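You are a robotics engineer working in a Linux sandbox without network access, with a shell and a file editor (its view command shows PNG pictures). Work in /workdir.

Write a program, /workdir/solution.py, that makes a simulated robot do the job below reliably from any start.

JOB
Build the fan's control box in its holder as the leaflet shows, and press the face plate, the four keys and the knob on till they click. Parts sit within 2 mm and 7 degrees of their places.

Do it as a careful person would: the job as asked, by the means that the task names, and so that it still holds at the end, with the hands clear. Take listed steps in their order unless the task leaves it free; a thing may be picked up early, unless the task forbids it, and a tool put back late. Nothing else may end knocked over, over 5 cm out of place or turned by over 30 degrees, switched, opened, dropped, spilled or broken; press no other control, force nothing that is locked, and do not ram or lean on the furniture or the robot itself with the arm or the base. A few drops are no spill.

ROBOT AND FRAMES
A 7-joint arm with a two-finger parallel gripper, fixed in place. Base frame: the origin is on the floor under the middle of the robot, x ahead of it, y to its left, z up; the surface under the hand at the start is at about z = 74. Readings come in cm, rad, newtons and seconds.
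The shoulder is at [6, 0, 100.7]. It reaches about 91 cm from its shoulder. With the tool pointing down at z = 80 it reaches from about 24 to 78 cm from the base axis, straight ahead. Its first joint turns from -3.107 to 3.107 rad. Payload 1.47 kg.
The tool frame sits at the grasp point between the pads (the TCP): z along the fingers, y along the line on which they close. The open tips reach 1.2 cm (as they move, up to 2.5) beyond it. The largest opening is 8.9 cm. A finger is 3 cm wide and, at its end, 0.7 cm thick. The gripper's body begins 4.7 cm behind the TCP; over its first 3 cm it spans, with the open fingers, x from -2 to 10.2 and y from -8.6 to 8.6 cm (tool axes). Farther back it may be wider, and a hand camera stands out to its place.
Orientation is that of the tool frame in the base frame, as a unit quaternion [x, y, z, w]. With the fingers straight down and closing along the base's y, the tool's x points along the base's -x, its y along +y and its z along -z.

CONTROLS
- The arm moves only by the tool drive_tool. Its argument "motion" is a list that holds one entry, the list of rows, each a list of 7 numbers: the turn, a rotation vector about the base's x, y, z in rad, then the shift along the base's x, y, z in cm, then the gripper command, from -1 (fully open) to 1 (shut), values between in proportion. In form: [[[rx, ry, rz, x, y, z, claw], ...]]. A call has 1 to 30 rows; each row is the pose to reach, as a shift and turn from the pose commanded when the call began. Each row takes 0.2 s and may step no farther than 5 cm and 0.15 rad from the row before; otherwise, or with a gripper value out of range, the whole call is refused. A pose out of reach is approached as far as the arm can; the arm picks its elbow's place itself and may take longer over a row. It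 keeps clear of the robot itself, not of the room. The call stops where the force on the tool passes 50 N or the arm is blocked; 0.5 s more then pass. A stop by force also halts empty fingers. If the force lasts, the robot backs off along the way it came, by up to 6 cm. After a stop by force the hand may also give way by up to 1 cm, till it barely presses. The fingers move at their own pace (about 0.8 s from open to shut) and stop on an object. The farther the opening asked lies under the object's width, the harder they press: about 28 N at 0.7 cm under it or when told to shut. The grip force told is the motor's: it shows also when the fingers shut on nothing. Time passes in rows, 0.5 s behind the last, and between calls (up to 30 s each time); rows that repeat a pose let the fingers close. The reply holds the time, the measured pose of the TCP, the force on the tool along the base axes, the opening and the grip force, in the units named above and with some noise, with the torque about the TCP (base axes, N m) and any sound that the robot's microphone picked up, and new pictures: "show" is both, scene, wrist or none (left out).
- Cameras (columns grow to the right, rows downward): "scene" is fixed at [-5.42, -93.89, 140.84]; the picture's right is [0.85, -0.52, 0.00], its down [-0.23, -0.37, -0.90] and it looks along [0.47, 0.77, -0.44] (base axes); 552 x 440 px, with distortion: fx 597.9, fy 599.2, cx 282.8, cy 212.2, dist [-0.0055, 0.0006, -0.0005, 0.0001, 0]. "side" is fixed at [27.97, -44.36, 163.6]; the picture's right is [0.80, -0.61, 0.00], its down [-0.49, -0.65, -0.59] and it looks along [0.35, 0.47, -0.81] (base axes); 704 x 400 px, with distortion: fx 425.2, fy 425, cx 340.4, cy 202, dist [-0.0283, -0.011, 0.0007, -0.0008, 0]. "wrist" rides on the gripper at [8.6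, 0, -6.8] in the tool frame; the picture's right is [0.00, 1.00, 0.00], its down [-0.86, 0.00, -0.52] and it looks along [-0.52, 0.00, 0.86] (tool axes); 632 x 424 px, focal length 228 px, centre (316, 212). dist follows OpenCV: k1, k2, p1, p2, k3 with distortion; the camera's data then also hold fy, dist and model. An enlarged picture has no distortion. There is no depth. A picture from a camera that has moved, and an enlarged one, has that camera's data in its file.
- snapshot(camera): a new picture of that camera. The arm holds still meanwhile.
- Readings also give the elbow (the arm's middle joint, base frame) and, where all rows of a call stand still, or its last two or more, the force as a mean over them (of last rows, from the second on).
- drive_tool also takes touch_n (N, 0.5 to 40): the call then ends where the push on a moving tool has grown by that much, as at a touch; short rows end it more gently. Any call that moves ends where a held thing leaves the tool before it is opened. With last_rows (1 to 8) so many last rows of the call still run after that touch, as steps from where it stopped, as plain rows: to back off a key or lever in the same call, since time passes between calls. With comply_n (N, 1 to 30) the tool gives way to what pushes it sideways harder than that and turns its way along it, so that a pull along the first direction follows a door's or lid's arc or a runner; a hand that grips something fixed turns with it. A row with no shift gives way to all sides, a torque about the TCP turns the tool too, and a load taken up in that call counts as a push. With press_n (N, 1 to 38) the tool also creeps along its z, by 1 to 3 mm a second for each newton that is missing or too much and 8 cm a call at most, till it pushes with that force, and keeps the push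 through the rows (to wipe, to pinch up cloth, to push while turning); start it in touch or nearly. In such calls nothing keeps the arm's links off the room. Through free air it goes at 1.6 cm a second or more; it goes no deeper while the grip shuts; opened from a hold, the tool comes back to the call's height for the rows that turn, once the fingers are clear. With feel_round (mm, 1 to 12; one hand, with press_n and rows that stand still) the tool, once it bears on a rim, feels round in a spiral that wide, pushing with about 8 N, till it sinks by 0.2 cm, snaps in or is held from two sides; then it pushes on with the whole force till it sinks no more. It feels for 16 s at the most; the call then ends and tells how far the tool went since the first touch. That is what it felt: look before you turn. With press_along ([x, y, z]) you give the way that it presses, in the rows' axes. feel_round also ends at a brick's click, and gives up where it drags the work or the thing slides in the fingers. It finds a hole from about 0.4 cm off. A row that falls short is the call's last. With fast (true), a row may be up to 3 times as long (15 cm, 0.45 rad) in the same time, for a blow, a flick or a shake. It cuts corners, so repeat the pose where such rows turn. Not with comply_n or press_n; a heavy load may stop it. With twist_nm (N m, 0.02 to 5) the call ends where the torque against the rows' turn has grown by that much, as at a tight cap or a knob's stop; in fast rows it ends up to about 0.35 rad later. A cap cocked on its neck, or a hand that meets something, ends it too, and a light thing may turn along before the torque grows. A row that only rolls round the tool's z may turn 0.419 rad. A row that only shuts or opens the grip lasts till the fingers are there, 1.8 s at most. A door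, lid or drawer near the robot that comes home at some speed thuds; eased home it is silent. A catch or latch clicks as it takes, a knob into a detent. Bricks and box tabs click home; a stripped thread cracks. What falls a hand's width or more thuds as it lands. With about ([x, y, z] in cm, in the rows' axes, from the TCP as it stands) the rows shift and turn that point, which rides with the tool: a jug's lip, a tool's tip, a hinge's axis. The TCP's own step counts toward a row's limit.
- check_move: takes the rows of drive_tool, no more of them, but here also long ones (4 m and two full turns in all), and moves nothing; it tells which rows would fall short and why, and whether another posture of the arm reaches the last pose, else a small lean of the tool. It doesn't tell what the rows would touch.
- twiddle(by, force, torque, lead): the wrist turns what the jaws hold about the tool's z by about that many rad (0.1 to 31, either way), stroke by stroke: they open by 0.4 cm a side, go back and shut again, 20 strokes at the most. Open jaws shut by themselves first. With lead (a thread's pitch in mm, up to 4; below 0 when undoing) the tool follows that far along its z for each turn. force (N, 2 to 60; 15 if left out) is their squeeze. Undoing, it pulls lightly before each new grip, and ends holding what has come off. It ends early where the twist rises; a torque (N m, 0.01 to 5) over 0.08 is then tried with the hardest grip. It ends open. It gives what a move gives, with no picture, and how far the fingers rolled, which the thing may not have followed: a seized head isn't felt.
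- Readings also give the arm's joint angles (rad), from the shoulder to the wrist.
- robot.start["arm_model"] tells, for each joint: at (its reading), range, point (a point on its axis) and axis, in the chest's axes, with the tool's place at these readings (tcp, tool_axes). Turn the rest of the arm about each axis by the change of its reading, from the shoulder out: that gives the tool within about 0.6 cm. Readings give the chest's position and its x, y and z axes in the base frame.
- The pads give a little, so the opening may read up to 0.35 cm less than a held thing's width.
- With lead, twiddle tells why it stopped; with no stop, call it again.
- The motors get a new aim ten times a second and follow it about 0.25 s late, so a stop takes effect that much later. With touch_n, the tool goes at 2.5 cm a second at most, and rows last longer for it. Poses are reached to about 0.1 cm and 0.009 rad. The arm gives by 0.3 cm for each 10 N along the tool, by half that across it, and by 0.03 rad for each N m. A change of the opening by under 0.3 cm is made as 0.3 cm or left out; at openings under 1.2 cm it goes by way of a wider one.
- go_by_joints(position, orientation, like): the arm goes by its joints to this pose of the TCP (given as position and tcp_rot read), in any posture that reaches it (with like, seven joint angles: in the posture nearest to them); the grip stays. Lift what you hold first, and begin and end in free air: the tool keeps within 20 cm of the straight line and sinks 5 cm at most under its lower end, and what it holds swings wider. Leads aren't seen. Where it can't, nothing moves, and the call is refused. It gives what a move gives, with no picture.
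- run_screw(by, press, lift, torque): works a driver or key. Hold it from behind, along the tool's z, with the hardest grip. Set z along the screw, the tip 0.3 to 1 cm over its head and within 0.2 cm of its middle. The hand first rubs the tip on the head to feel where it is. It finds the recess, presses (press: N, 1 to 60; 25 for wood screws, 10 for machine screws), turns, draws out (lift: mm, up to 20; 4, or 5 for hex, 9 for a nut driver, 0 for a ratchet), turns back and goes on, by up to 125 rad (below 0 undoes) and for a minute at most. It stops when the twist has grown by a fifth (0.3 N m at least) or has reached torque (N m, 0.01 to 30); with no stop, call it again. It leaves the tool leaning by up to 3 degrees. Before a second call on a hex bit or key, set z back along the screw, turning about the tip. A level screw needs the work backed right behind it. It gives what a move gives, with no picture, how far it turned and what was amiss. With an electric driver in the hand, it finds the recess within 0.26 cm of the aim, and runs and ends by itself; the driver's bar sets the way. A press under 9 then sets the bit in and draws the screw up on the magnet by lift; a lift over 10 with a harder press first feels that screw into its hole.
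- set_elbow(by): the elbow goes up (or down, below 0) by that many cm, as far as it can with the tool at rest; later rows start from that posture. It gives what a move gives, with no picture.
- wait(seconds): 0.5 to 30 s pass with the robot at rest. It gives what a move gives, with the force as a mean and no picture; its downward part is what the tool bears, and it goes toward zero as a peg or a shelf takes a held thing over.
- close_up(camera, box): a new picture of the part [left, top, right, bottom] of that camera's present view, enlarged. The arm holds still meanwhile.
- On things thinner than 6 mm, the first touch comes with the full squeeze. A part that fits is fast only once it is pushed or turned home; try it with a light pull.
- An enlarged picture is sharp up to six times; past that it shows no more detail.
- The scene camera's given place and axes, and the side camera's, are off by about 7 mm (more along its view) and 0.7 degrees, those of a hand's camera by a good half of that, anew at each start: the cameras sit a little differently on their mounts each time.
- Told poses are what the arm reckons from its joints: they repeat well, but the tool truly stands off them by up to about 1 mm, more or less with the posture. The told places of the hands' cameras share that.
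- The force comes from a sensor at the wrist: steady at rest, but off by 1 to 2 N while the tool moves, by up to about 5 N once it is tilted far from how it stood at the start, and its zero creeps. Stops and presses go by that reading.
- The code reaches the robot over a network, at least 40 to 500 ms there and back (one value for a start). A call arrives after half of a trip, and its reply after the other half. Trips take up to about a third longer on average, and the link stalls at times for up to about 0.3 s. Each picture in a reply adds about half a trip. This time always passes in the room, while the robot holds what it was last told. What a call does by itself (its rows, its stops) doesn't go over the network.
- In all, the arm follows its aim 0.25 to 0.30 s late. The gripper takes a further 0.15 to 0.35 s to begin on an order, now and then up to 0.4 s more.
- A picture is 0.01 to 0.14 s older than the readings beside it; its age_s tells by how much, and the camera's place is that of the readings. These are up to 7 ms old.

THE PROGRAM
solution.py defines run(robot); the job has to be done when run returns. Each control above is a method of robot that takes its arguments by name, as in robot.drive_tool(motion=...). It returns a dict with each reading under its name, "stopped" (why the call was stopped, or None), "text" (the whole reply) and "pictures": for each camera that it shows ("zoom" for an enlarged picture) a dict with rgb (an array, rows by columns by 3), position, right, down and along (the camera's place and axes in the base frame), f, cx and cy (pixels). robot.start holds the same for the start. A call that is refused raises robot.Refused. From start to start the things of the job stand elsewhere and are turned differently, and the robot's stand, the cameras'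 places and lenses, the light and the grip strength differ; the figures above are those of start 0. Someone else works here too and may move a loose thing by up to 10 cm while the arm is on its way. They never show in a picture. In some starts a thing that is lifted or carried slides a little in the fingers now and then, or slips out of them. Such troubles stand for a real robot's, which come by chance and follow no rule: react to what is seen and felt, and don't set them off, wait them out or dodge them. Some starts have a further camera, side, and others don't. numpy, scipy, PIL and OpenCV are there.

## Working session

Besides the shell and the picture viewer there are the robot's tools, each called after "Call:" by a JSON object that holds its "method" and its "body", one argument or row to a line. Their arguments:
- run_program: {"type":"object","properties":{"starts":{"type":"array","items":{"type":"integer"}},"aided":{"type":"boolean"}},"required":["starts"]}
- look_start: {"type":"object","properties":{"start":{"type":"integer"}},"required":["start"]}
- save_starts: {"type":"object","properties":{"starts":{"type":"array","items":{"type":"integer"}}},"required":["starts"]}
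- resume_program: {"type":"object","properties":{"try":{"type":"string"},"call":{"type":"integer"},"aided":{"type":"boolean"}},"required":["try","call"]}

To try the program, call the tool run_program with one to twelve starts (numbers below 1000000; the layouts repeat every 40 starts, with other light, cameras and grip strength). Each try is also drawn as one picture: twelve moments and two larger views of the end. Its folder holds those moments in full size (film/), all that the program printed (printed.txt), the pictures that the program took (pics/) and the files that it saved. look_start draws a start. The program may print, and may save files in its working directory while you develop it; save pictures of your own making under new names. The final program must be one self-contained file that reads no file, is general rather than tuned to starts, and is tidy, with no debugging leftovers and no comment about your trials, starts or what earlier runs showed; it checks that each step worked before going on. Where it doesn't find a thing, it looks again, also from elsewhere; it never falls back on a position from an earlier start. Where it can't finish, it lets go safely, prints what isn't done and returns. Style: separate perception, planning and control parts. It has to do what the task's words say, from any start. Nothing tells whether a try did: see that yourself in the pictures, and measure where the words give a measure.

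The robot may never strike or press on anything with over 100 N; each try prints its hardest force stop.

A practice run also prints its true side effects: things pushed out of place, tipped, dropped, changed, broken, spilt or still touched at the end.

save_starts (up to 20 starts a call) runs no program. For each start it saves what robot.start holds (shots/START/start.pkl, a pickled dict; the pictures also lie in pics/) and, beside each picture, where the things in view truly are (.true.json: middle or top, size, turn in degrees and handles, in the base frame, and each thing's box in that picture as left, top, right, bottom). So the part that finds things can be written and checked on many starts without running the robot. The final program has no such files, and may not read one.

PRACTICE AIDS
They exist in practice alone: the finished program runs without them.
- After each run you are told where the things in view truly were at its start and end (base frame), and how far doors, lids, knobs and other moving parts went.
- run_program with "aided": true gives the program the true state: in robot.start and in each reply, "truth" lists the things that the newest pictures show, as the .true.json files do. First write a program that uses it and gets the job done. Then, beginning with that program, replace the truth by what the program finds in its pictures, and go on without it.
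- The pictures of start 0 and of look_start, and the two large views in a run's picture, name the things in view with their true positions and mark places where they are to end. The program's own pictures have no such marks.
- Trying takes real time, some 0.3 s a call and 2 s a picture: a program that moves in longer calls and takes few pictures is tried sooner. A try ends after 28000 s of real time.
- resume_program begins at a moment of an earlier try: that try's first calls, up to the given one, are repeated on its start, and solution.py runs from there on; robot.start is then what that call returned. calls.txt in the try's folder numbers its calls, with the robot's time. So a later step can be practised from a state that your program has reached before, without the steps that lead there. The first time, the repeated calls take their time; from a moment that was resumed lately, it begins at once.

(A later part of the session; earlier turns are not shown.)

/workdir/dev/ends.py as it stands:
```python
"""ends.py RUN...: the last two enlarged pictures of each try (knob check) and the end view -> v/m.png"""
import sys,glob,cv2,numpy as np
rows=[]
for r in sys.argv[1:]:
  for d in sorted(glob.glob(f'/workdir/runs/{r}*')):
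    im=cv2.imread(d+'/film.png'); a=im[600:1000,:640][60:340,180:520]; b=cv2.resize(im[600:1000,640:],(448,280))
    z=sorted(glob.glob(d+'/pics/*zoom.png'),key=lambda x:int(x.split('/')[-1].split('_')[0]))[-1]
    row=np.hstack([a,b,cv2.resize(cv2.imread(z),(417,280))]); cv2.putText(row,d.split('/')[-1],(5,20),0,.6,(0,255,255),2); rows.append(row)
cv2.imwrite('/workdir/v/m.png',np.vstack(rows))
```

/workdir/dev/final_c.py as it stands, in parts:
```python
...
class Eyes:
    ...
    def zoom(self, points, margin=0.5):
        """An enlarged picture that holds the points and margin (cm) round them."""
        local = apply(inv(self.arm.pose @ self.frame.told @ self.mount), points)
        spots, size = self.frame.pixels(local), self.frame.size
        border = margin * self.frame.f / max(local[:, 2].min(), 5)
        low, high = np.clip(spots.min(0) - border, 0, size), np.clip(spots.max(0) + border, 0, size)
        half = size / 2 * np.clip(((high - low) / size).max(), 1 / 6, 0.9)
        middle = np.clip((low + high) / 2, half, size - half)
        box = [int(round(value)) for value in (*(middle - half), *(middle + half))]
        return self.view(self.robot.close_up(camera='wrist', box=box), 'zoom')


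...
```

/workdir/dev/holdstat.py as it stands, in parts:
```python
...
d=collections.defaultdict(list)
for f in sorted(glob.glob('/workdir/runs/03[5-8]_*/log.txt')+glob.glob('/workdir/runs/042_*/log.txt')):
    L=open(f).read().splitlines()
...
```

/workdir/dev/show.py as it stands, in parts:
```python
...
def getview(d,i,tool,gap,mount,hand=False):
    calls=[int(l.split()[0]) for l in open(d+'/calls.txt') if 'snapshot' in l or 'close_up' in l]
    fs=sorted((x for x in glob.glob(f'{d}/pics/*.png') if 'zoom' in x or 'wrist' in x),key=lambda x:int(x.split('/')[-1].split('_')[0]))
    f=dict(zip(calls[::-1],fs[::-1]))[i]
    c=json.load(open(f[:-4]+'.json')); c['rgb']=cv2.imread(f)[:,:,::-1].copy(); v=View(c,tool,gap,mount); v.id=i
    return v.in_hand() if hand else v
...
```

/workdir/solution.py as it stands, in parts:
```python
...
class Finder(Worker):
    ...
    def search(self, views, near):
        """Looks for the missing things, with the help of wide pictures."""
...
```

View /workdir/v/m.png

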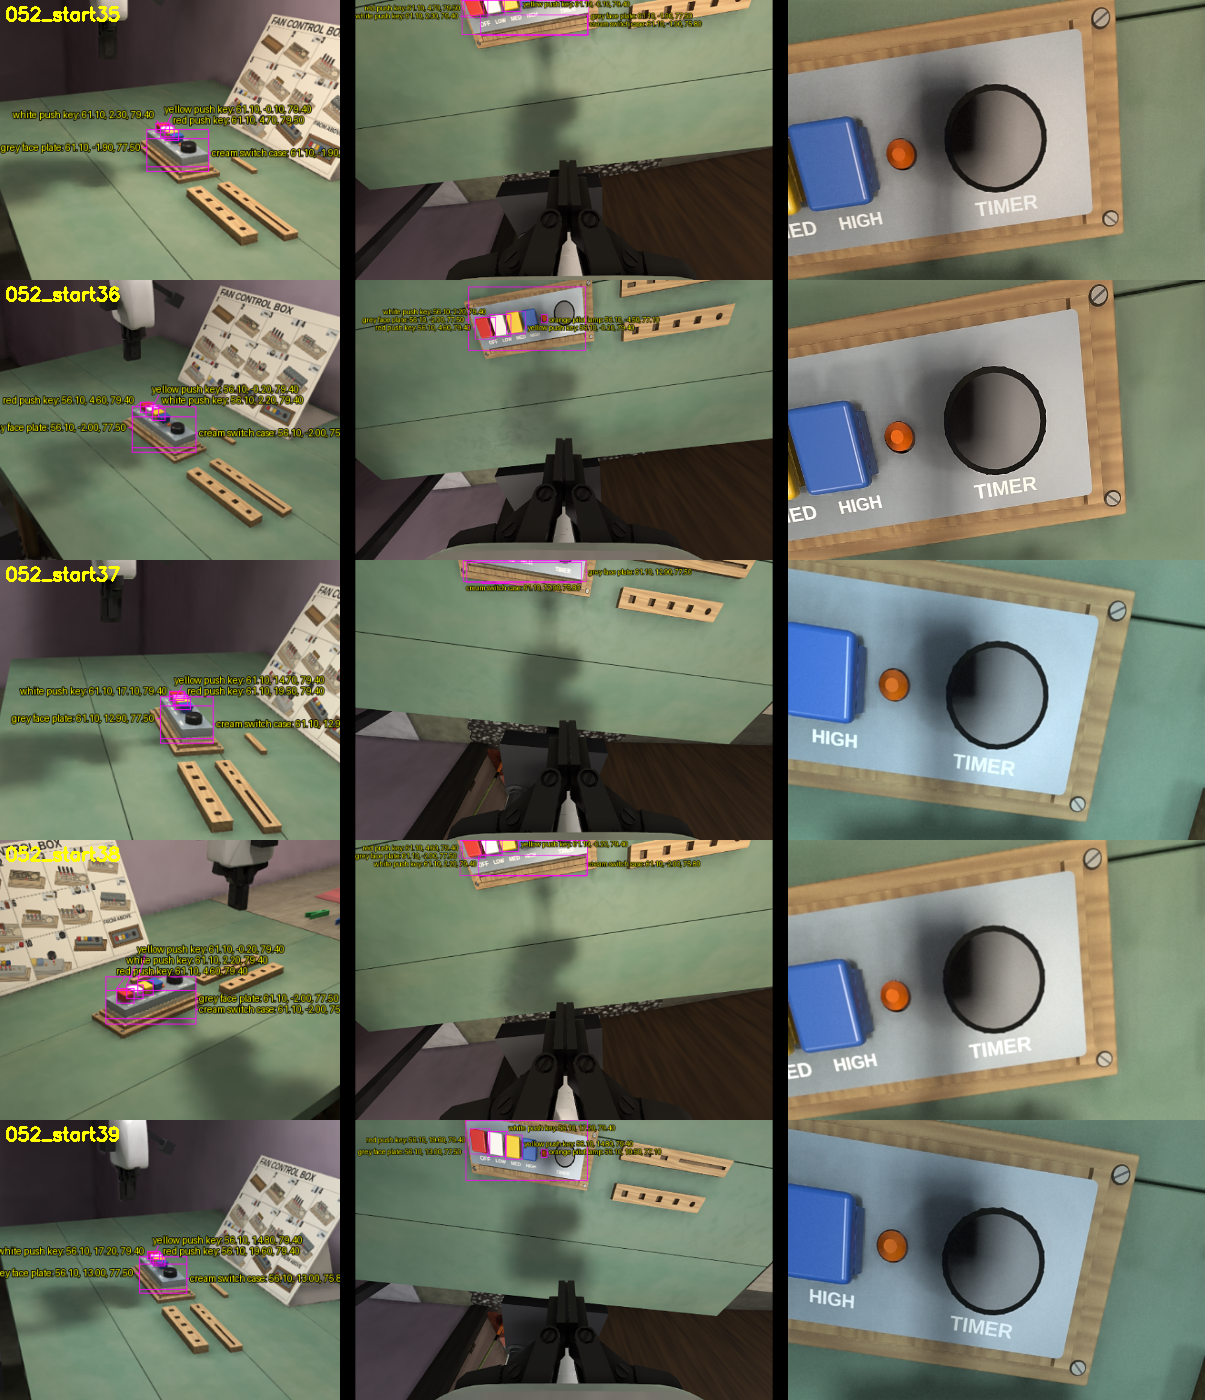

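```bash
cd /workdir && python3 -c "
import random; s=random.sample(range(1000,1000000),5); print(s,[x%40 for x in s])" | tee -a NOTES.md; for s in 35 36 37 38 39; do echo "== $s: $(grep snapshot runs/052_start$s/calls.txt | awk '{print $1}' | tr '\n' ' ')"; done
```

```text
[21362, 889239, 597202, 981933, 176959] [2, 39, 2, 13, 39]
== 35: 4 6 8 10 12 14 16 18 20 22 24 26 363 365 367 
== 36: 4 6 8 10 12 14 16 18 20 22 24 26 250 252 254 481 483 485 504 506 508 
== 37: 4 6 8 10 12 14 16 18 20 22 24 26 137 139 141 235 237 239 284 286 288 562 564 566 615 617 619 646 648 650 
== 38: 4 6 8 10 12 14 16 18 20 22 24 26 99 101 103 
== 39: 4 6 8 10 12 14 16 18 20 22 24 26 
```

```bash
cd /workdir && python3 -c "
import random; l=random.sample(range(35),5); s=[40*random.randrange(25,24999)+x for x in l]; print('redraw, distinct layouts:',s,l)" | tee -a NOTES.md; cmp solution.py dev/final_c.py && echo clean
```

```text
redraw, distinct layouts: [241968, 851012, 61392, 705219, 873508] [8, 12, 32, 19, 28]
clean
```

Call:
{"method": "run_program", "body": {
  "starts": [241968,851012,61392,705219,873508]
}}

```text
start 241968: the program ran to its end; ended at 1181 s after 606 calls; force stops 0; side effects: none; picture: runs/053_start241968/film.png
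truly, at the start (base frame, cm): cream switch case middle [40.6, 16.9, 74.8], turned -106.0 degrees; black key stem middle [63.4, 2.3, 76.0], turned 0.0 degrees; black key stem middle [40.6, -18.3, 76.0], turned 86.0 degrees; black key stem middle [72.4, 14.9, 76.0], turned 59.0 degrees; black key stem middle [77.2, -19.7, 76.0], turned -55.0 degrees; orange pilot lamp middle [62.6, -24.2, 75.7], turned 30.0 degrees; steel latch bar middle [71.0, 4.4, 74.2], turned -98.0 degrees; copper speed contact middle [58.5, -4.0, 75.5], turned -90.0 degrees; copper speed contact middle [58.5, -7.0, 75.5], turned -90.0 degrees; copper speed contact middle [58.5, -10.0, 75.5], turned -90.0 degrees; brass contact rail middle [58.5, -17.3, 75.5], turned -90.0 degrees; clockwork timer middle [66.1, -8.4, 76.1], turned -51.0 degrees; grey face plate middle [63.0, 44.8, 74.8], turned 112.0 degrees; red push key middle [64.4, -16.2, 74.7], turned -75.0 degrees; white push key middle [51.6, -28.4, 74.7], turned 103.0 degrees; yellow push key middle [48.8, 2.0, 74.7], turned 122.0 degrees
truly, at the end (base frame, cm): cream switch case middle [56.1, 12.9, 75.8], turned -90.0 degrees; black key stem middle [56.1, 17.2, 77.4], turned 90.0 degrees; black key stem middle [56.1, 14.7, 77.4], turned 180.0 degrees; black key stem middle [56.1, 12.4, 77.4], turned 179.0 degrees; black key stem middle [56.1, 19.6, 77.4], turned 90.0 degrees; orange pilot lamp middle [56.1, 10.4, 77.1], turned 149.0 degrees; steel latch bar middle [56.1, 16.0, 76.8], turned 89.0 degrees; copper speed contact middle [54.3, 12.3, 76.5], turned -90.0 degrees; copper speed contact middle [54.3, 14.7, 76.5], turned -90.0 degrees; copper speed contact middle [54.3, 17.1, 76.5], turned -90.0 degrees; brass contact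 rail middle [57.9, 15.9, 76.5], turned 90.0 degrees; clockwork timer middle [56.1, 7.2, 77.4], turned 49.0 degrees; grey face plate middle [56.1, 12.9, 77.5], turned -90.0 degrees; red push key middle [56.1, 19.5, 79.4], turned 90.0 degrees; white push key middle [56.1, 17.1, 79.4], turned -90.0 degrees; yellow push key middle [56.1, 14.7, 79.4], turned -90.0 degrees

start 851012: the program ran to its end; ended at 1170 s after 636 calls; force stops 0; side effects: none; picture: runs/053_start851012/film.png
truly, at the start (base frame, cm): cream switch case middle [34.6, 48.5, 74.8], turned 133.0 degrees; black key stem middle [61.4, 11.1, 76.0], turned -37.0 degrees; black key stem middle [45.5, 19.3, 76.0], turned 122.0 degrees; black key stem middle [47.2, 3.9, 76.0], turned 135.0 degrees; black key stem middle [47.5, 13.3, 76.0], turned 165.0 degrees; orange pilot lamp middle [43.2, -13.4, 75.7], turned -175.0 degrees; steel latch bar middle [72.6, 20.9, 74.2], turned -86.0 degrees; copper speed contact middle [58.5, 6.0, 75.5], turned -90.0 degrees; copper speed contact middle [58.5, 3.0, 75.5], turned -90.0 degrees; copper speed contact middle [58.5, 0.0, 75.5], turned -90.0 degrees; brass contact rail middle [58.5, -7.3, 75.5], turned -90.0 degrees; clockwork timer middle [70.7, 30.3, 76.1], turned -3.0 degrees; grey face plate middle [62.3, 58.6, 74.8], turned 77.0 degrees; red push key middle [62.5, -15.3, 74.7], turned -149.0 degrees; white push key middle [64.8, 3.4, 74.7], turned 2.0 degrees; yellow push key middle [40.5, -4.7, 74.7], turned -15.0 degrees
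truly, at the end (base frame, cm): cream switch case middle [56.1, 23.1, 75.8], turned -90.0 degrees; black key stem middle [56.1, 27.3, 77.4], turned 0.0 degrees; black key stem middle [56.1, 22.5, 77.4], turned 180.0 degrees; black key stem middle [56.1, 24.9, 77.4], turned 179.0 degrees; black key stem middle [56.1, 29.7, 77.4], turned -90.0 degrees; orange pilot lamp middle [56.1, 20.6, 77.1], turned -76.0 degrees; steel latch bar middle [56.1, 26.1, 76.8], turned -91.0 degrees; copper speed contact middle [54.2, 22.4, 76.5], turned -90.0 degrees; copper speed contact middle [54.3, 24.9, 76.5], turned -90.0 degrees; copper speed contact middle [54.2, 27.3, 76.5], turned -90.0 degrees; brass contact rail middle [57.9, 26.0, 76.5], turned 90.0 degrees; clockwork timer middle [56.2, 17.3, 77.4], turned 45.0 degrees; grey face plate middle [56.1, 23.1, 77.5], turned -90.0 degrees; red push key middle [56.0, 29.7, 79.4], turned -90.0 degrees; white push key middle [56.0, 27.3, 79.4], turned 91.0 degrees; yellow push key middle [56.1, 24.9, 79.4], turned 90.0 degrees

start 61392: the program ran to its end; ended at 1096 s after 616 calls; force stops 0; side effects: none; picture: runs/053_start61392/film.png
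truly, at the start (base frame, cm): cream switch case middle [57.6, 28.7, 74.8], turned -108.0 degrees; black key stem middle [52.9, 1.1, 76.0], turned -14.0 degrees; black key stem middle [68.7, -18.0, 76.0], turned 80.0 degrees; black key stem middle [51.4, 5.0, 76.0], turned -164.0 degrees; black key stem middle [44.5, 0.7, 76.0], turned -129.0 degrees; orange pilot lamp middle [50.4, -11.2, 75.7], turned 6.0 degrees; steel latch bar middle [72.5, -5.5, 75.1], turned -90.0 degrees; copper speed contact middle [63.5, -14.0, 75.5], turned -90.0 degrees; copper speed contact middle [63.5, -17.0, 75.5], turned -90.0 degrees; copper speed contact middle [63.5, -20.0, 75.5], turned -90.0 degrees; brass contact rail middle [63.5, -27.3, 75.5], turned -90.0 degrees; clockwork timer middle [45.2, 7.5, 76.1], turned -159.0 degrees; grey face plate middle [73.3, 13.6, 74.8], turned 71.0 degrees; red push key middle [76.8, -10.6, 74.7], turned -176.0 degrees; white push key middle [76.7, -0.3, 74.7], turned 103.0 degrees; yellow push key middle [71.9, -27.6, 74.7], turned -177.0 degrees
truly, at the end (base frame, cm): cream switch case middle [61.1, 2.9, 75.8], turned -90.0 degrees; black key stem middle [61.0, 2.3, 77.4], turned 90.0 degrees; black key stem middle [61.1, 7.1, 77.4], turned 180.0 degrees; black key stem middle [61.0, 4.7, 77.4], turned -90.0 degrees; black key stem middle [61.1, 9.6, 77.4], turned 0.0 degrees; orange pilot lamp middle [61.1, 0.4, 77.1], turned 106.0 degrees; steel latch bar middle [61.0, 5.9, 76.8], turned 90.0 degrees; copper speed contact middle [59.3, 2.4, 76.5], turned -90.0 degrees; copper speed contact middle [59.3, 4.8, 76.5], turned -90.0 degrees; copper speed contact middle [59.3, 7.2, 76.5], turned -90.0 degrees; brass contact rail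 middle [62.9, 5.9, 76.5], turned 90.0 degrees; clockwork timer middle [61.1, -2.9, 77.4], turned -84.0 degrees; grey face plate middle [61.1, 2.9, 77.5], turned -90.0 degrees; red push key middle [61.1, 9.5, 79.4], turned -90.0 degrees; white push key middle [61.1, 7.1, 79.4], turned -90.0 degrees; yellow push key middle [61.1, 4.7, 79.4], turned -90.0 degrees

start 705219: the program ran to its end; ended at 1166 s after 558 calls; force stops 0; side effects: none; picture: runs/053_start705219/film.png
truly, at the start (base frame, cm): cream switch case middle [59.4, 34.5, 74.8], turned 88.0 degrees; black key stem middle [75.3, 4.7, 76.0], turned 88.0 degrees; black key stem middle [63.9, -32.0, 76.0], turned 180.0 degrees; black key stem middle [54.3, 0.2, 76.0], turned -23.0 degrees; black key stem middle [67.6, -17.1, 76.0], turned -158.0 degrees; orange pilot lamp middle [72.3, -10.1, 75.7], turned -49.0 degrees; steel latch bar middle [74.3, 11.6, 74.2], turned -97.0 degrees; copper speed contact middle [63.5, -9.0, 75.5], turned -90.0 degrees; copper speed contact middle [63.5, -12.0, 75.5], turned -90.0 degrees; copper speed contact middle [63.5, -15.0, 75.5], turned -90.0 degrees; brass contact rail middle [63.5, -22.3, 75.5], turned -90.0 degrees; clockwork timer middle [38.8, 28.5, 76.1], turned 22.0 degrees; grey face plate middle [69.6, 40.8, 74.8], turned 100.0 degrees; red push key middle [41.9, -10.5, 74.7], turned -34.0 degrees; white push key middle [53.5, -4.6, 74.7], turned -76.0 degrees; yellow push key middle [68.7, 4.4, 74.7], turned -27.0 degrees
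truly, at the end (base frame, cm): cream switch case middle [61.1, 8.1, 75.8], turned -90.0 degrees; black key stem middle [61.1, 9.9, 77.4], turned -180.0 degrees; black key stem middle [61.1, 12.3, 77.4], turned -90.0 degrees; black key stem middle [61.1, 7.5, 77.4], turned 90.0 degrees; black key stem middle [61.1, 14.7, 77.4], turned -90.0 degrees; orange pilot lamp middle [61.1, 5.6, 77.1], turned 46.0 degrees; steel latch bar middle [61.2, 11.1, 76.8], turned -90.0 degrees; copper speed contact middle [59.3, 7.5, 76.5], turned -90.0 degrees; copper speed contact middle [59.3, 9.9, 76.5], turned -90.0 degrees; copper speed contact middle [59.3, 12.2, 76.5], turned -90.0 degrees; brass contact rail middle [62.9, 11.1, 76.5], turned 90.0 degrees; clockwork timer middle [61.1, 2.2, 77.4], turned 66.0 degrees; grey face plate middle [61.1, 8.1, 77.5], turned -90.0 degrees; red push key middle [61.0, 14.7, 79.4], turned 90.0 degrees; white push key middle [61.0, 12.3, 79.4], turned 90.0 degrees; yellow push key middle [61.1, 9.9, 79.4], turned 91.0 degrees

start 873508: the program ran to its end; ended at 993 s after 577 calls; force stops 0; side effects: none; picture: runs/053_start873508/film.png
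truly, at the start (base frame, cm): cream switch case middle [53.7, 29.3, 74.8], turned -91.0 degrees; black key stem middle [63.4, -10.3, 76.0], turned 90.0 degrees; black key stem middle [55.0, -39.4, 76.0], turned 88.0 degrees; black key stem middle [63.5, -6.1, 76.0], turned 86.0 degrees; black key stem middle [44.3, -16.0, 76.0], turned 65.0 degrees; orange pilot lamp middle [66.8, -22.4, 75.7], turned 60.0 degrees; steel latch bar middle [67.5, -2.9, 75.1], turned -90.0 degrees; copper speed contact middle [58.5, -14.0, 75.5], turned -90.0 degrees; copper speed contact middle [58.5, -17.0, 75.5], turned -90.0 degrees; copper speed contact middle [58.5, -20.0, 75.5], turned -90.0 degrees; brass contact rail middle [58.5, -27.3, 75.5], turned -90.0 degrees; clockwork timer middle [41.9, 7.3, 76.1], turned -127.0 degrees; grey face plate middle [63.1, 28.8, 74.8], turned -100.0 degrees; red push key middle [68.2, 13.2, 74.7], turned -170.0 degrees; white push key middle [41.4, -2.9, 74.7], turned -38.0 degrees; yellow push key middle [72.0, -8.0, 74.7], turned -1.0 degrees
truly, at the end (base frame, cm): cream switch case middle [56.1, 3.1, 75.8], turned -90.0 degrees; black key stem middle [56.0, 7.2, 77.4], turned 179.0 degrees; black key stem middle [56.1, 4.8, 77.4], turned 180.0 degrees; black key stem middle [56.0, 9.7, 77.4], turned 180.0 degrees; black key stem middle [56.1, 2.4, 77.4], turned 179.0 degrees; orange pilot lamp middle [56.1, 0.5, 77.1], turned 178.0 degrees; steel latch bar middle [56.0, 6.1, 76.8], turned 89.0 degrees; copper speed contact middle [54.3, 2.4, 76.5], turned -90.0 degrees; copper speed contact middle [54.3, 4.8, 76.5], turned -90.0 degrees; copper speed contact middle [54.3, 7.2, 76.5], turned -90.0 degrees; brass contact rail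 middle [57.9, 6.0, 76.5], turned 90.0 degrees; clockwork timer middle [56.1, -2.7, 77.4], turned -61.0 degrees; grey face plate middle [56.1, 3.1, 77.5], turned -90.0 degrees; red push key middle [56.1, 9.7, 79.4], turned -90.0 degrees; white push key middle [56.1, 7.3, 79.5], turned 90.0 degrees; yellow push key middle [56.1, 4.9, 79.5], turned 90.0 degrees
```

```bash
cd /workdir && cmp solution.py dev/final_c.py && echo clean; python3 dev/ends.py 053; for d in runs/052_* runs/053_*; do cmp $d/solution.py solution.py; echo "== $d printed[$(cat $d/printed.txt)]: $(grep snapshot $d/calls.txt | awk '$1>30{print $1}' | tr '\n' ' ')"; done; cat dev/pics.py
```

```text
clean
== runs/052_start35 printed[]: 363 365 367 
== runs/052_start36 printed[]: 250 252 254 481 483 485 504 506 508 
== runs/052_start37 printed[]: 137 139 141 235 237 239 284 286 288 562 564 566 615 617 619 646 648 650 
== runs/052_start38 printed[]: 99 101 103 
== runs/052_start39 printed[]: 
== runs/053_start241968 printed[]: 476 478 480 
== runs/053_start61392 printed[]: 
== runs/053_start705219 printed[]: 
== runs/053_start851012 printed[]: 589 591 593 
== runs/053_start873508 printed[]: 
"""pics.py cols scale RUN:call,call ... -> v/m.png (pictures by call number)"""
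from show import *
ims=[]; k=float(sys.argv[2])
for a in sys.argv[3:]:
    r,cs=a.split(':')
    for c in cs.split(','):
        im=cv2.resize(getview(rundir(r),int(c),np.eye(4),.6,np.eye(4)).rgb,(int(632*k),int(424*k)),interpolation=cv2.INTER_AREA)
        cv2.putText(im,f'{r}:{c}',(3,14),0,.45,(255,255,0),1); ims.append(im)
sheet(ims,int(sys.argv[1]))
```

View /workdir/v/m.png

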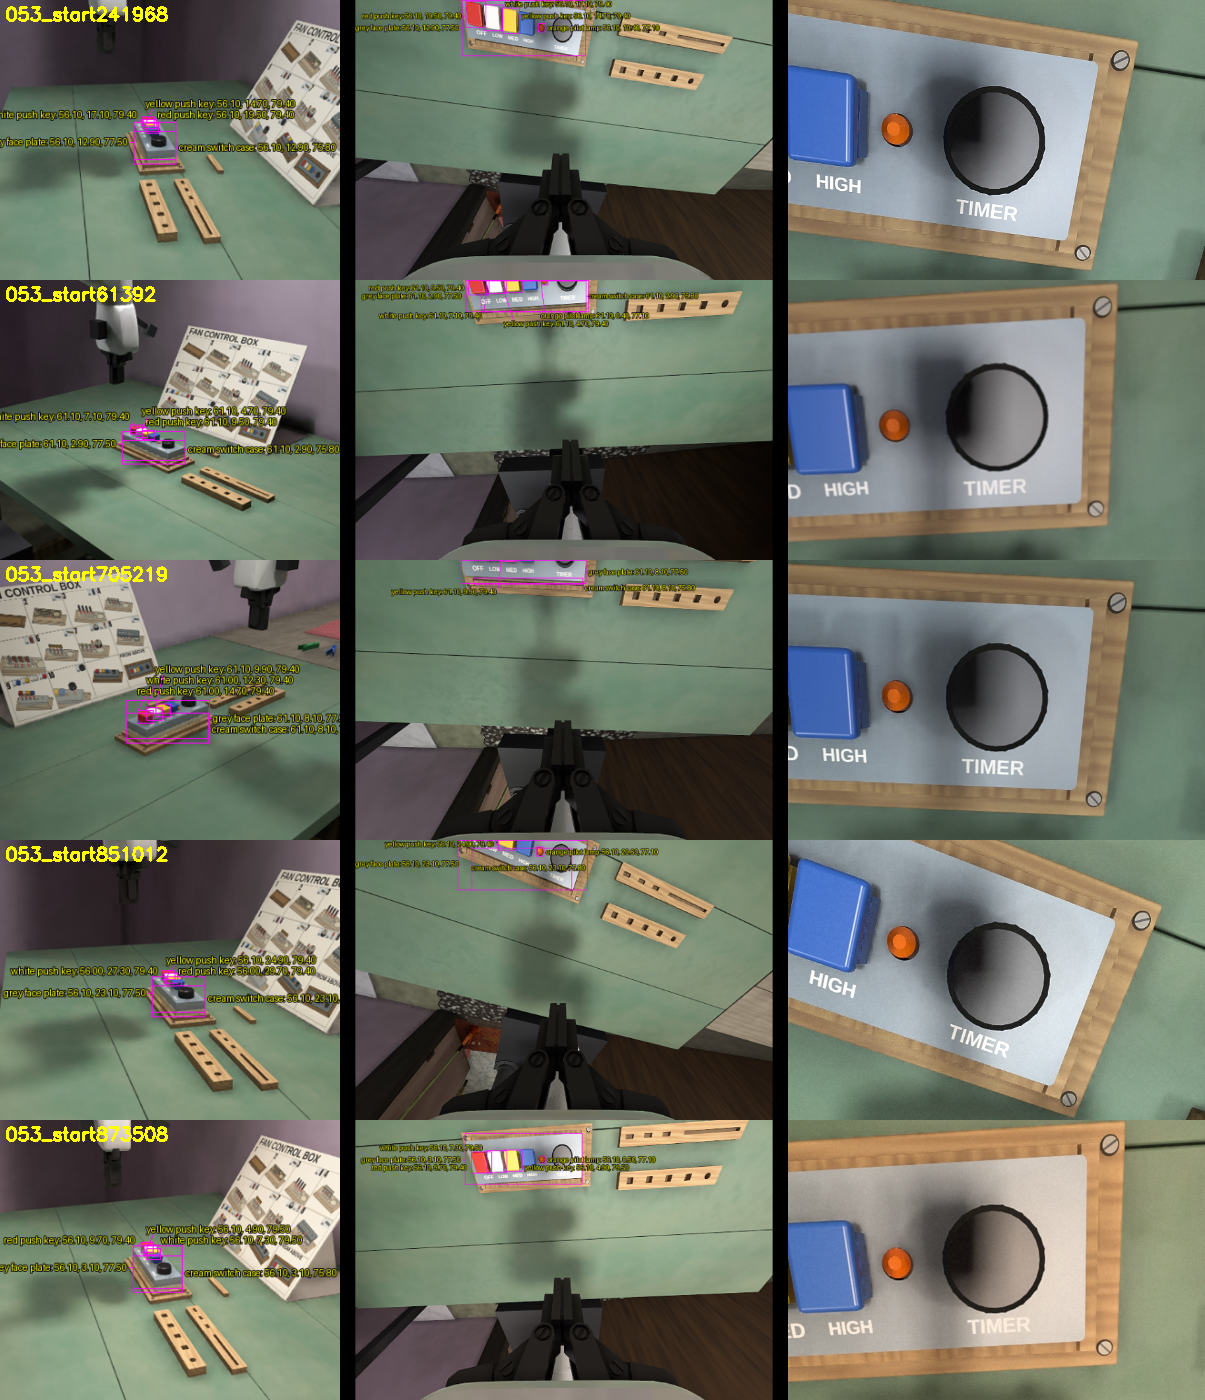

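```bash
cd /workdir && cat > dev/setb.py <<'E'
"""setb.py RUN:call ... : three enlarged pictures before a setback, its middle wide picture, and one after -> v/m.png"""
import sys,glob,cv2,numpy as np
rows=[]
for a in sys.argv[1:]:
    r,c=a.split(':'); c=int(c); d='/workdir/runs/'+r
    calls=[l.split() for l in open(d+'/calls.txt')]
    shots=[(int(l[0]),l[3]) for l in calls if l[3] in('snapshot','close_up')]
    files=sorted(glob.glob(d+'/pics/*.png'),key=lambda x:int(x.split('/')[-1].split('_')[0]))
    files=files[len(files)-len(shots):] if len(files)>=len(shots) else None
    i=[s[0] for s in shots].index(c); ims=[]
    for j in (i-3,i-2,i-1,i+1,i+3):
        im=cv2.resize(cv2.imread(files[j]),(316,212),interpolation=cv2.INTER_AREA); cv2.putText(im,f'{r[9:]}:{shots[j][0]}',(3,14),0,.45,(0,255,255),1); ims.append(im)
    rows.append(np.hstack(ims))
    print(a,' '.join(f'{l[0]}:{l[1]}{l[3][0]}' for l in calls[c-12:c]))
cv2.imwrite('/workdir/v/m.png',np.vstack(rows))
E
ls runs/052_start35/pics | head -5; ls runs/052_start35/pics/*.png | wc -l; grep -cE "snapshot|close_up" runs/052_start35/calls.txt; python3 dev/setb.py 052_start35:363 052_start36:250 052_start36:481 052_start36:504 052_start38:99 053_start241968:476 053_start851012:589
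```

```text
000_scene.json
000_scene.png
000_side.json
000_side.png
000_wrist.json
197
194
052_start35:363 352:630.8c 353:632.7d 354:635.1d 355:635.2c 356:636.6d 357:638.6d 358:640.1d 359:640.1c 360:642.0d 361:643.5d 362:647.6d 363:647.7s
052_start36:250 239:438.6d 240:438.6c 241:440.1d 242:441.5d 243:443.6d 244:444.8d 245:446.2d 246:446.4c 247:448.0d 248:449.1d 249:453.5d 250:453.6s
052_start36:481 470:841.2d 471:843.2d 472:845.4d 473:846.7d 474:848.1d 475:848.1c 476:850.0d 477:854.0d 478:855.2d 479:856.4d 480:859.2d 481:859.3s
052_start36:504 493:879.8c 494:899.9d 495:904.1d 496:904.2c 497:906.5d 498:909.3d 499:909.3c 500:910.3d 501:911.9d 502:913.3d 503:917.7d 504:917.8s
052_start38:99 88:181.3d 89:184.2d 90:184.3c 91:186.2d 92:188.1d 93:190.1d 94:190.3c 95:192.3d 96:198.5d 97:200.0d 98:205.5d 99:205.6s
053_start241968:476 465:900.1d 466:902.7d 467:905.7d 468:905.9c 469:908.3d 470:911.3d 471:911.5c 472:912.7d 473:914.4d 474:915.9d 475:919.7d 476:919.9s
053_start851012:589 578:1047.4c 579:1049.8d 580:1052.7d 581:1052.8c 582:1054.3d 583:1056.5d 584:1058.5d 585:1060.2d 586:1061.9d 587:1063.3d 588:1066.4d 589:1066.5s
```

View /workdir/v/m.png

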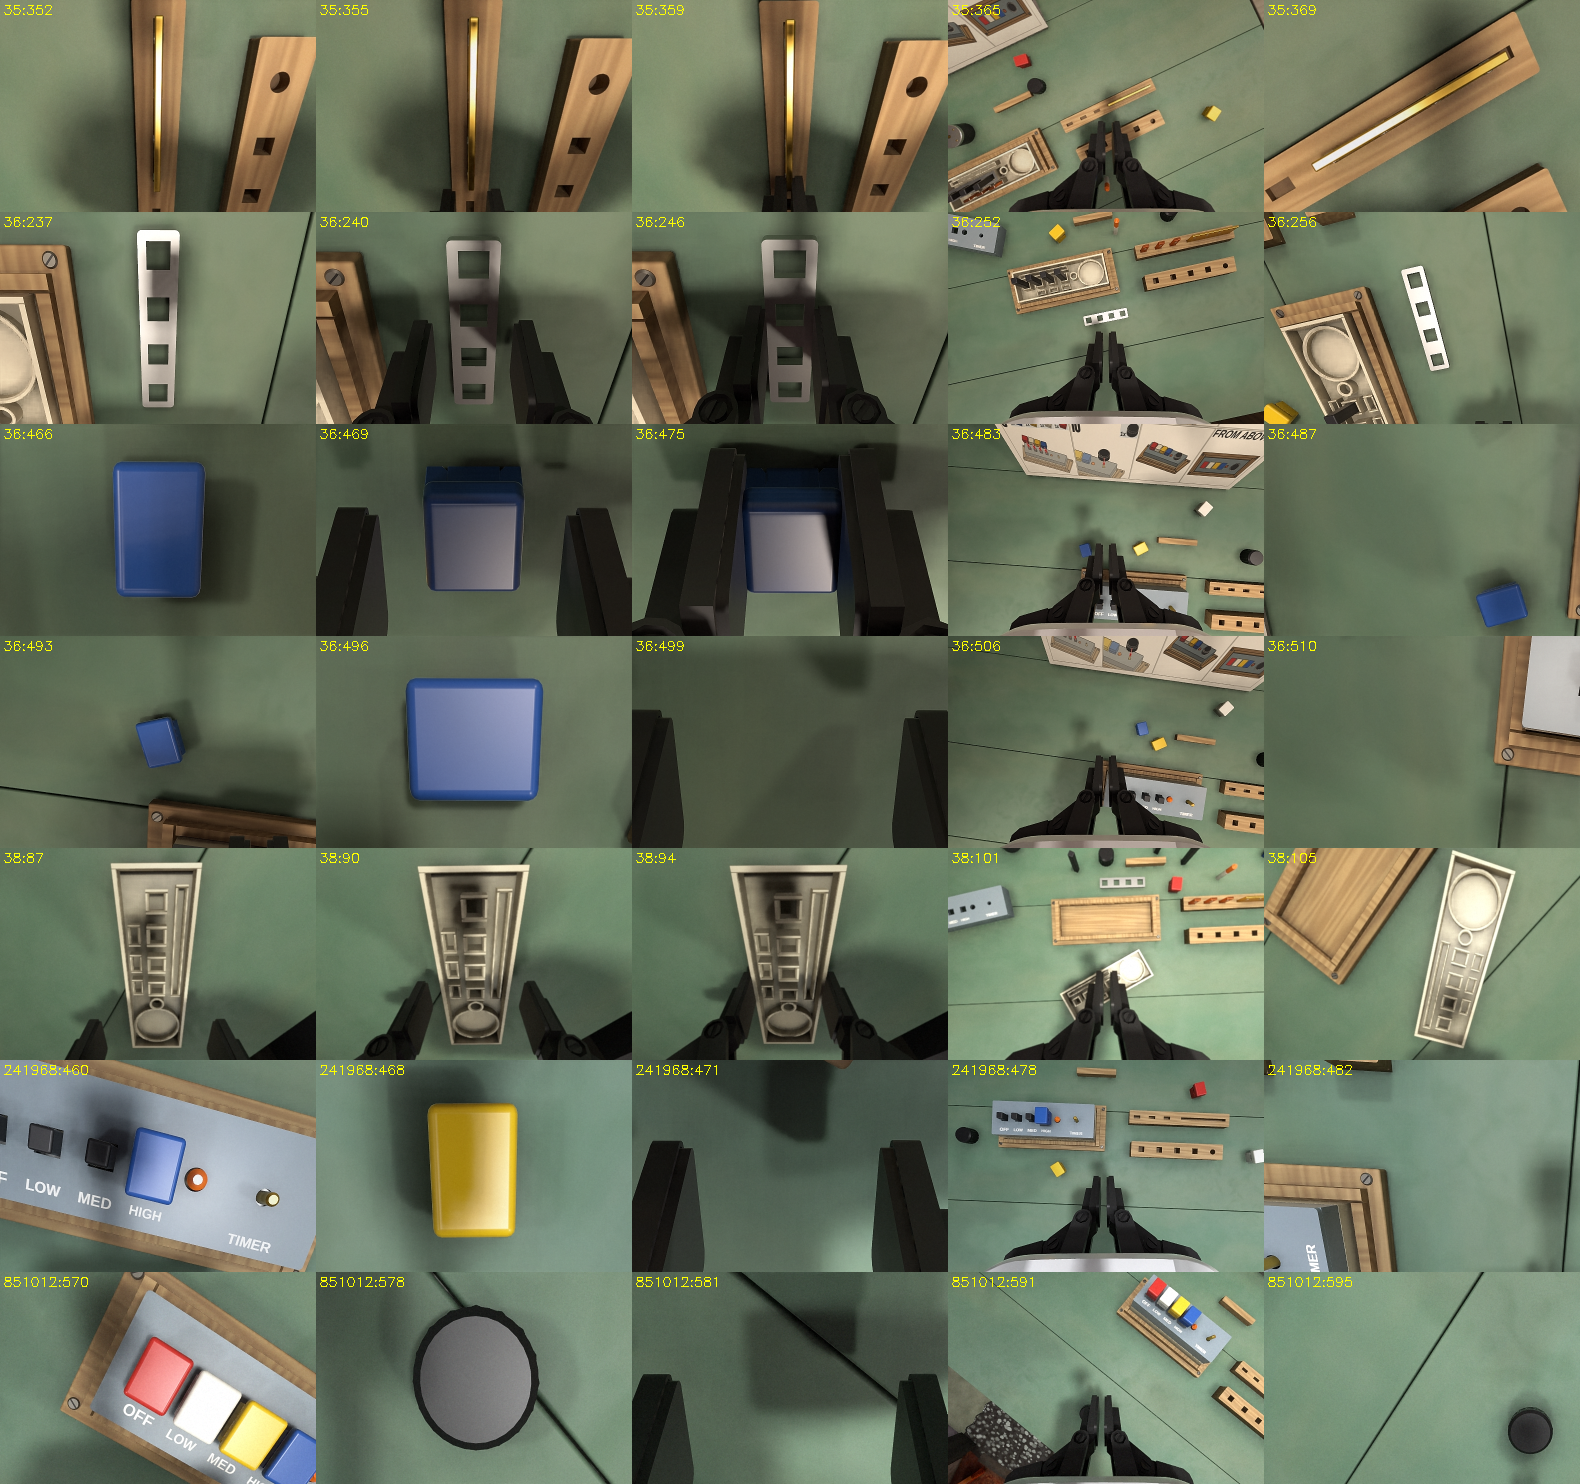

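```bash
cd /workdir && python3 dev/setb.py 052_start37:137 052_start37:235 052_start37:284 052_start37:562 052_start37:615 052_start37:646
```

```text
052_start37:137 126:254.0d 127:255.9d 128:256.1c 129:257.6d 130:260.3d 131:261.9d 132:262.1c 133:264.1d 134:266.3d 135:267.7d 136:271.0d 137:271.2s
052_start37:235 224:452.6d 225:455.8d 226:455.9c 227:457.5d 228:459.6d 229:461.2d 230:461.4c 231:463.4d 232:466.0d 233:467.7d 234:472.5d 235:472.6s
052_start37:284 273:568.8d 274:570.8d 275:571.0c 276:572.5d 277:575.2d 278:576.8d 279:577.0c 280:579.0d 281:585.2d 282:586.5d 283:591.3d 284:591.5s
052_start37:562 551:1091.8d 552:1094.7d 553:1094.9c 554:1096.6d 555:1099.0d 556:1100.9d 557:1101.1c 558:1103.2d 559:1104.9d 560:1106.2d 561:1110.2d 562:1110.3s
052_start37:615 604:1206.0d 605:1207.5d 606:1211.1d 607:1211.3c 608:1213.8d 609:1216.7d 610:1216.9c 611:1218.1d 612:1219.9d 613:1221.4d 614:1224.8d 615:1225.0s
052_start37:646 635:1279.0c 636:1280.5d 637:1282.6d 638:1285.1d 639:1286.4d 640:1287.8d 641:1288.0c 642:1290.0d 643:1294.1d 644:1295.4d 645:1298.2d 646:1298.4s
```

View /workdir/v/m.png

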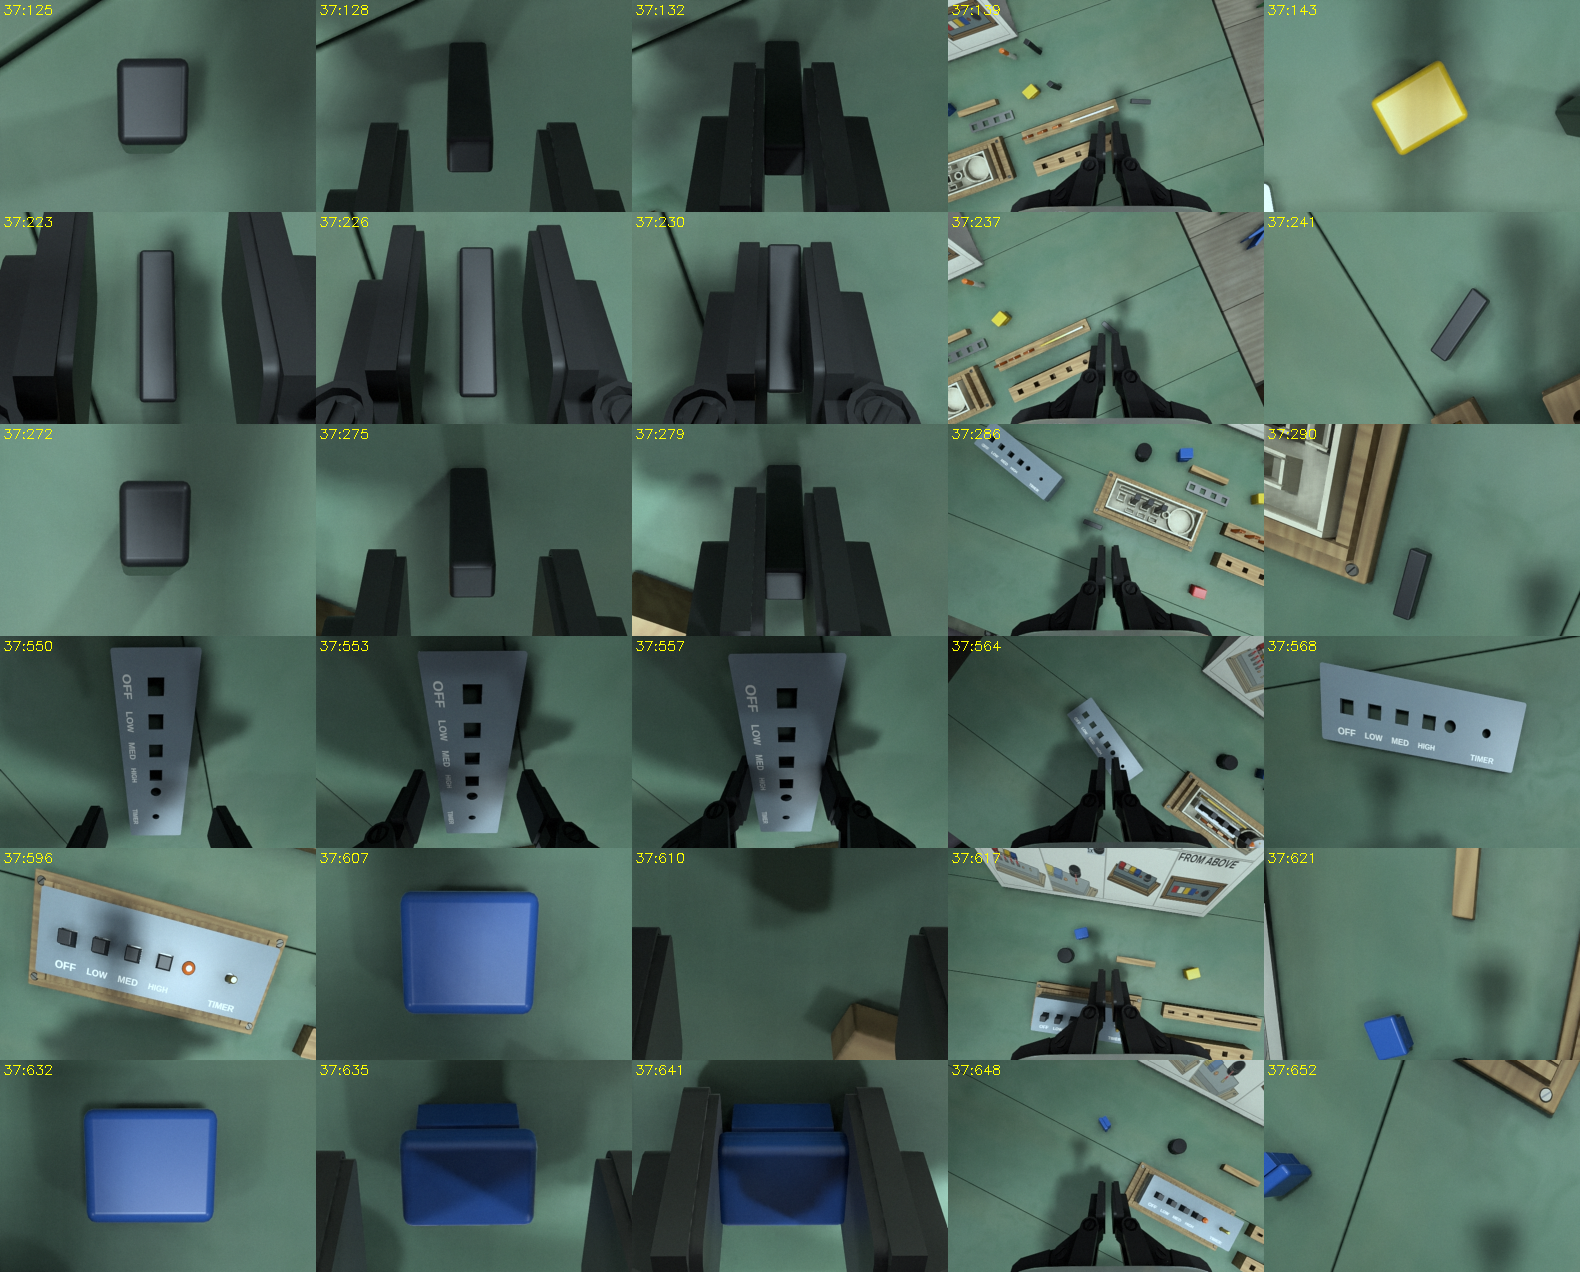

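```bash
cd /workdir && cmp solution.py runs/053_start873508/solution.py && cmp solution.py runs/052_start35/solution.py && echo "identical to the tested file" && python3 - <<'E'
import ast,tokenize,re
src=open('solution.py').read(); tree=ast.parse(src)
texts=[t.string for t in tokenize.generate_tokens(open('solution.py').readline) if t.type==tokenize.COMMENT]
texts+=[d for n in ast.walk(tree) if isinstance(n,(ast.Module,ast.FunctionDef,ast.ClassDef)) and (d:=ast.get_docstring(n))]
print([t for t in texts if re.search(r'\b(starts?|trials?|runs?|debug|earlier|practice|test|truth|hack|todo)\b',t,re.I)])
names=[n.name for n in ast.walk(tree) if isinstance(n,(ast.FunctionDef,ast.ClassDef))]
print('unused:',[n for n in names if len(re.findall(r'\b'+n+r'\b',src))==1])
E
```

```text
identical to the tested file
['Tool poses from start (left out) to end, at most step apart.', 'Poses that lead from start to end: up, across (round the leaflet if need be) and down.\n\nbulk holds points of the hand and its load in the tool frame.']
unused: []
```

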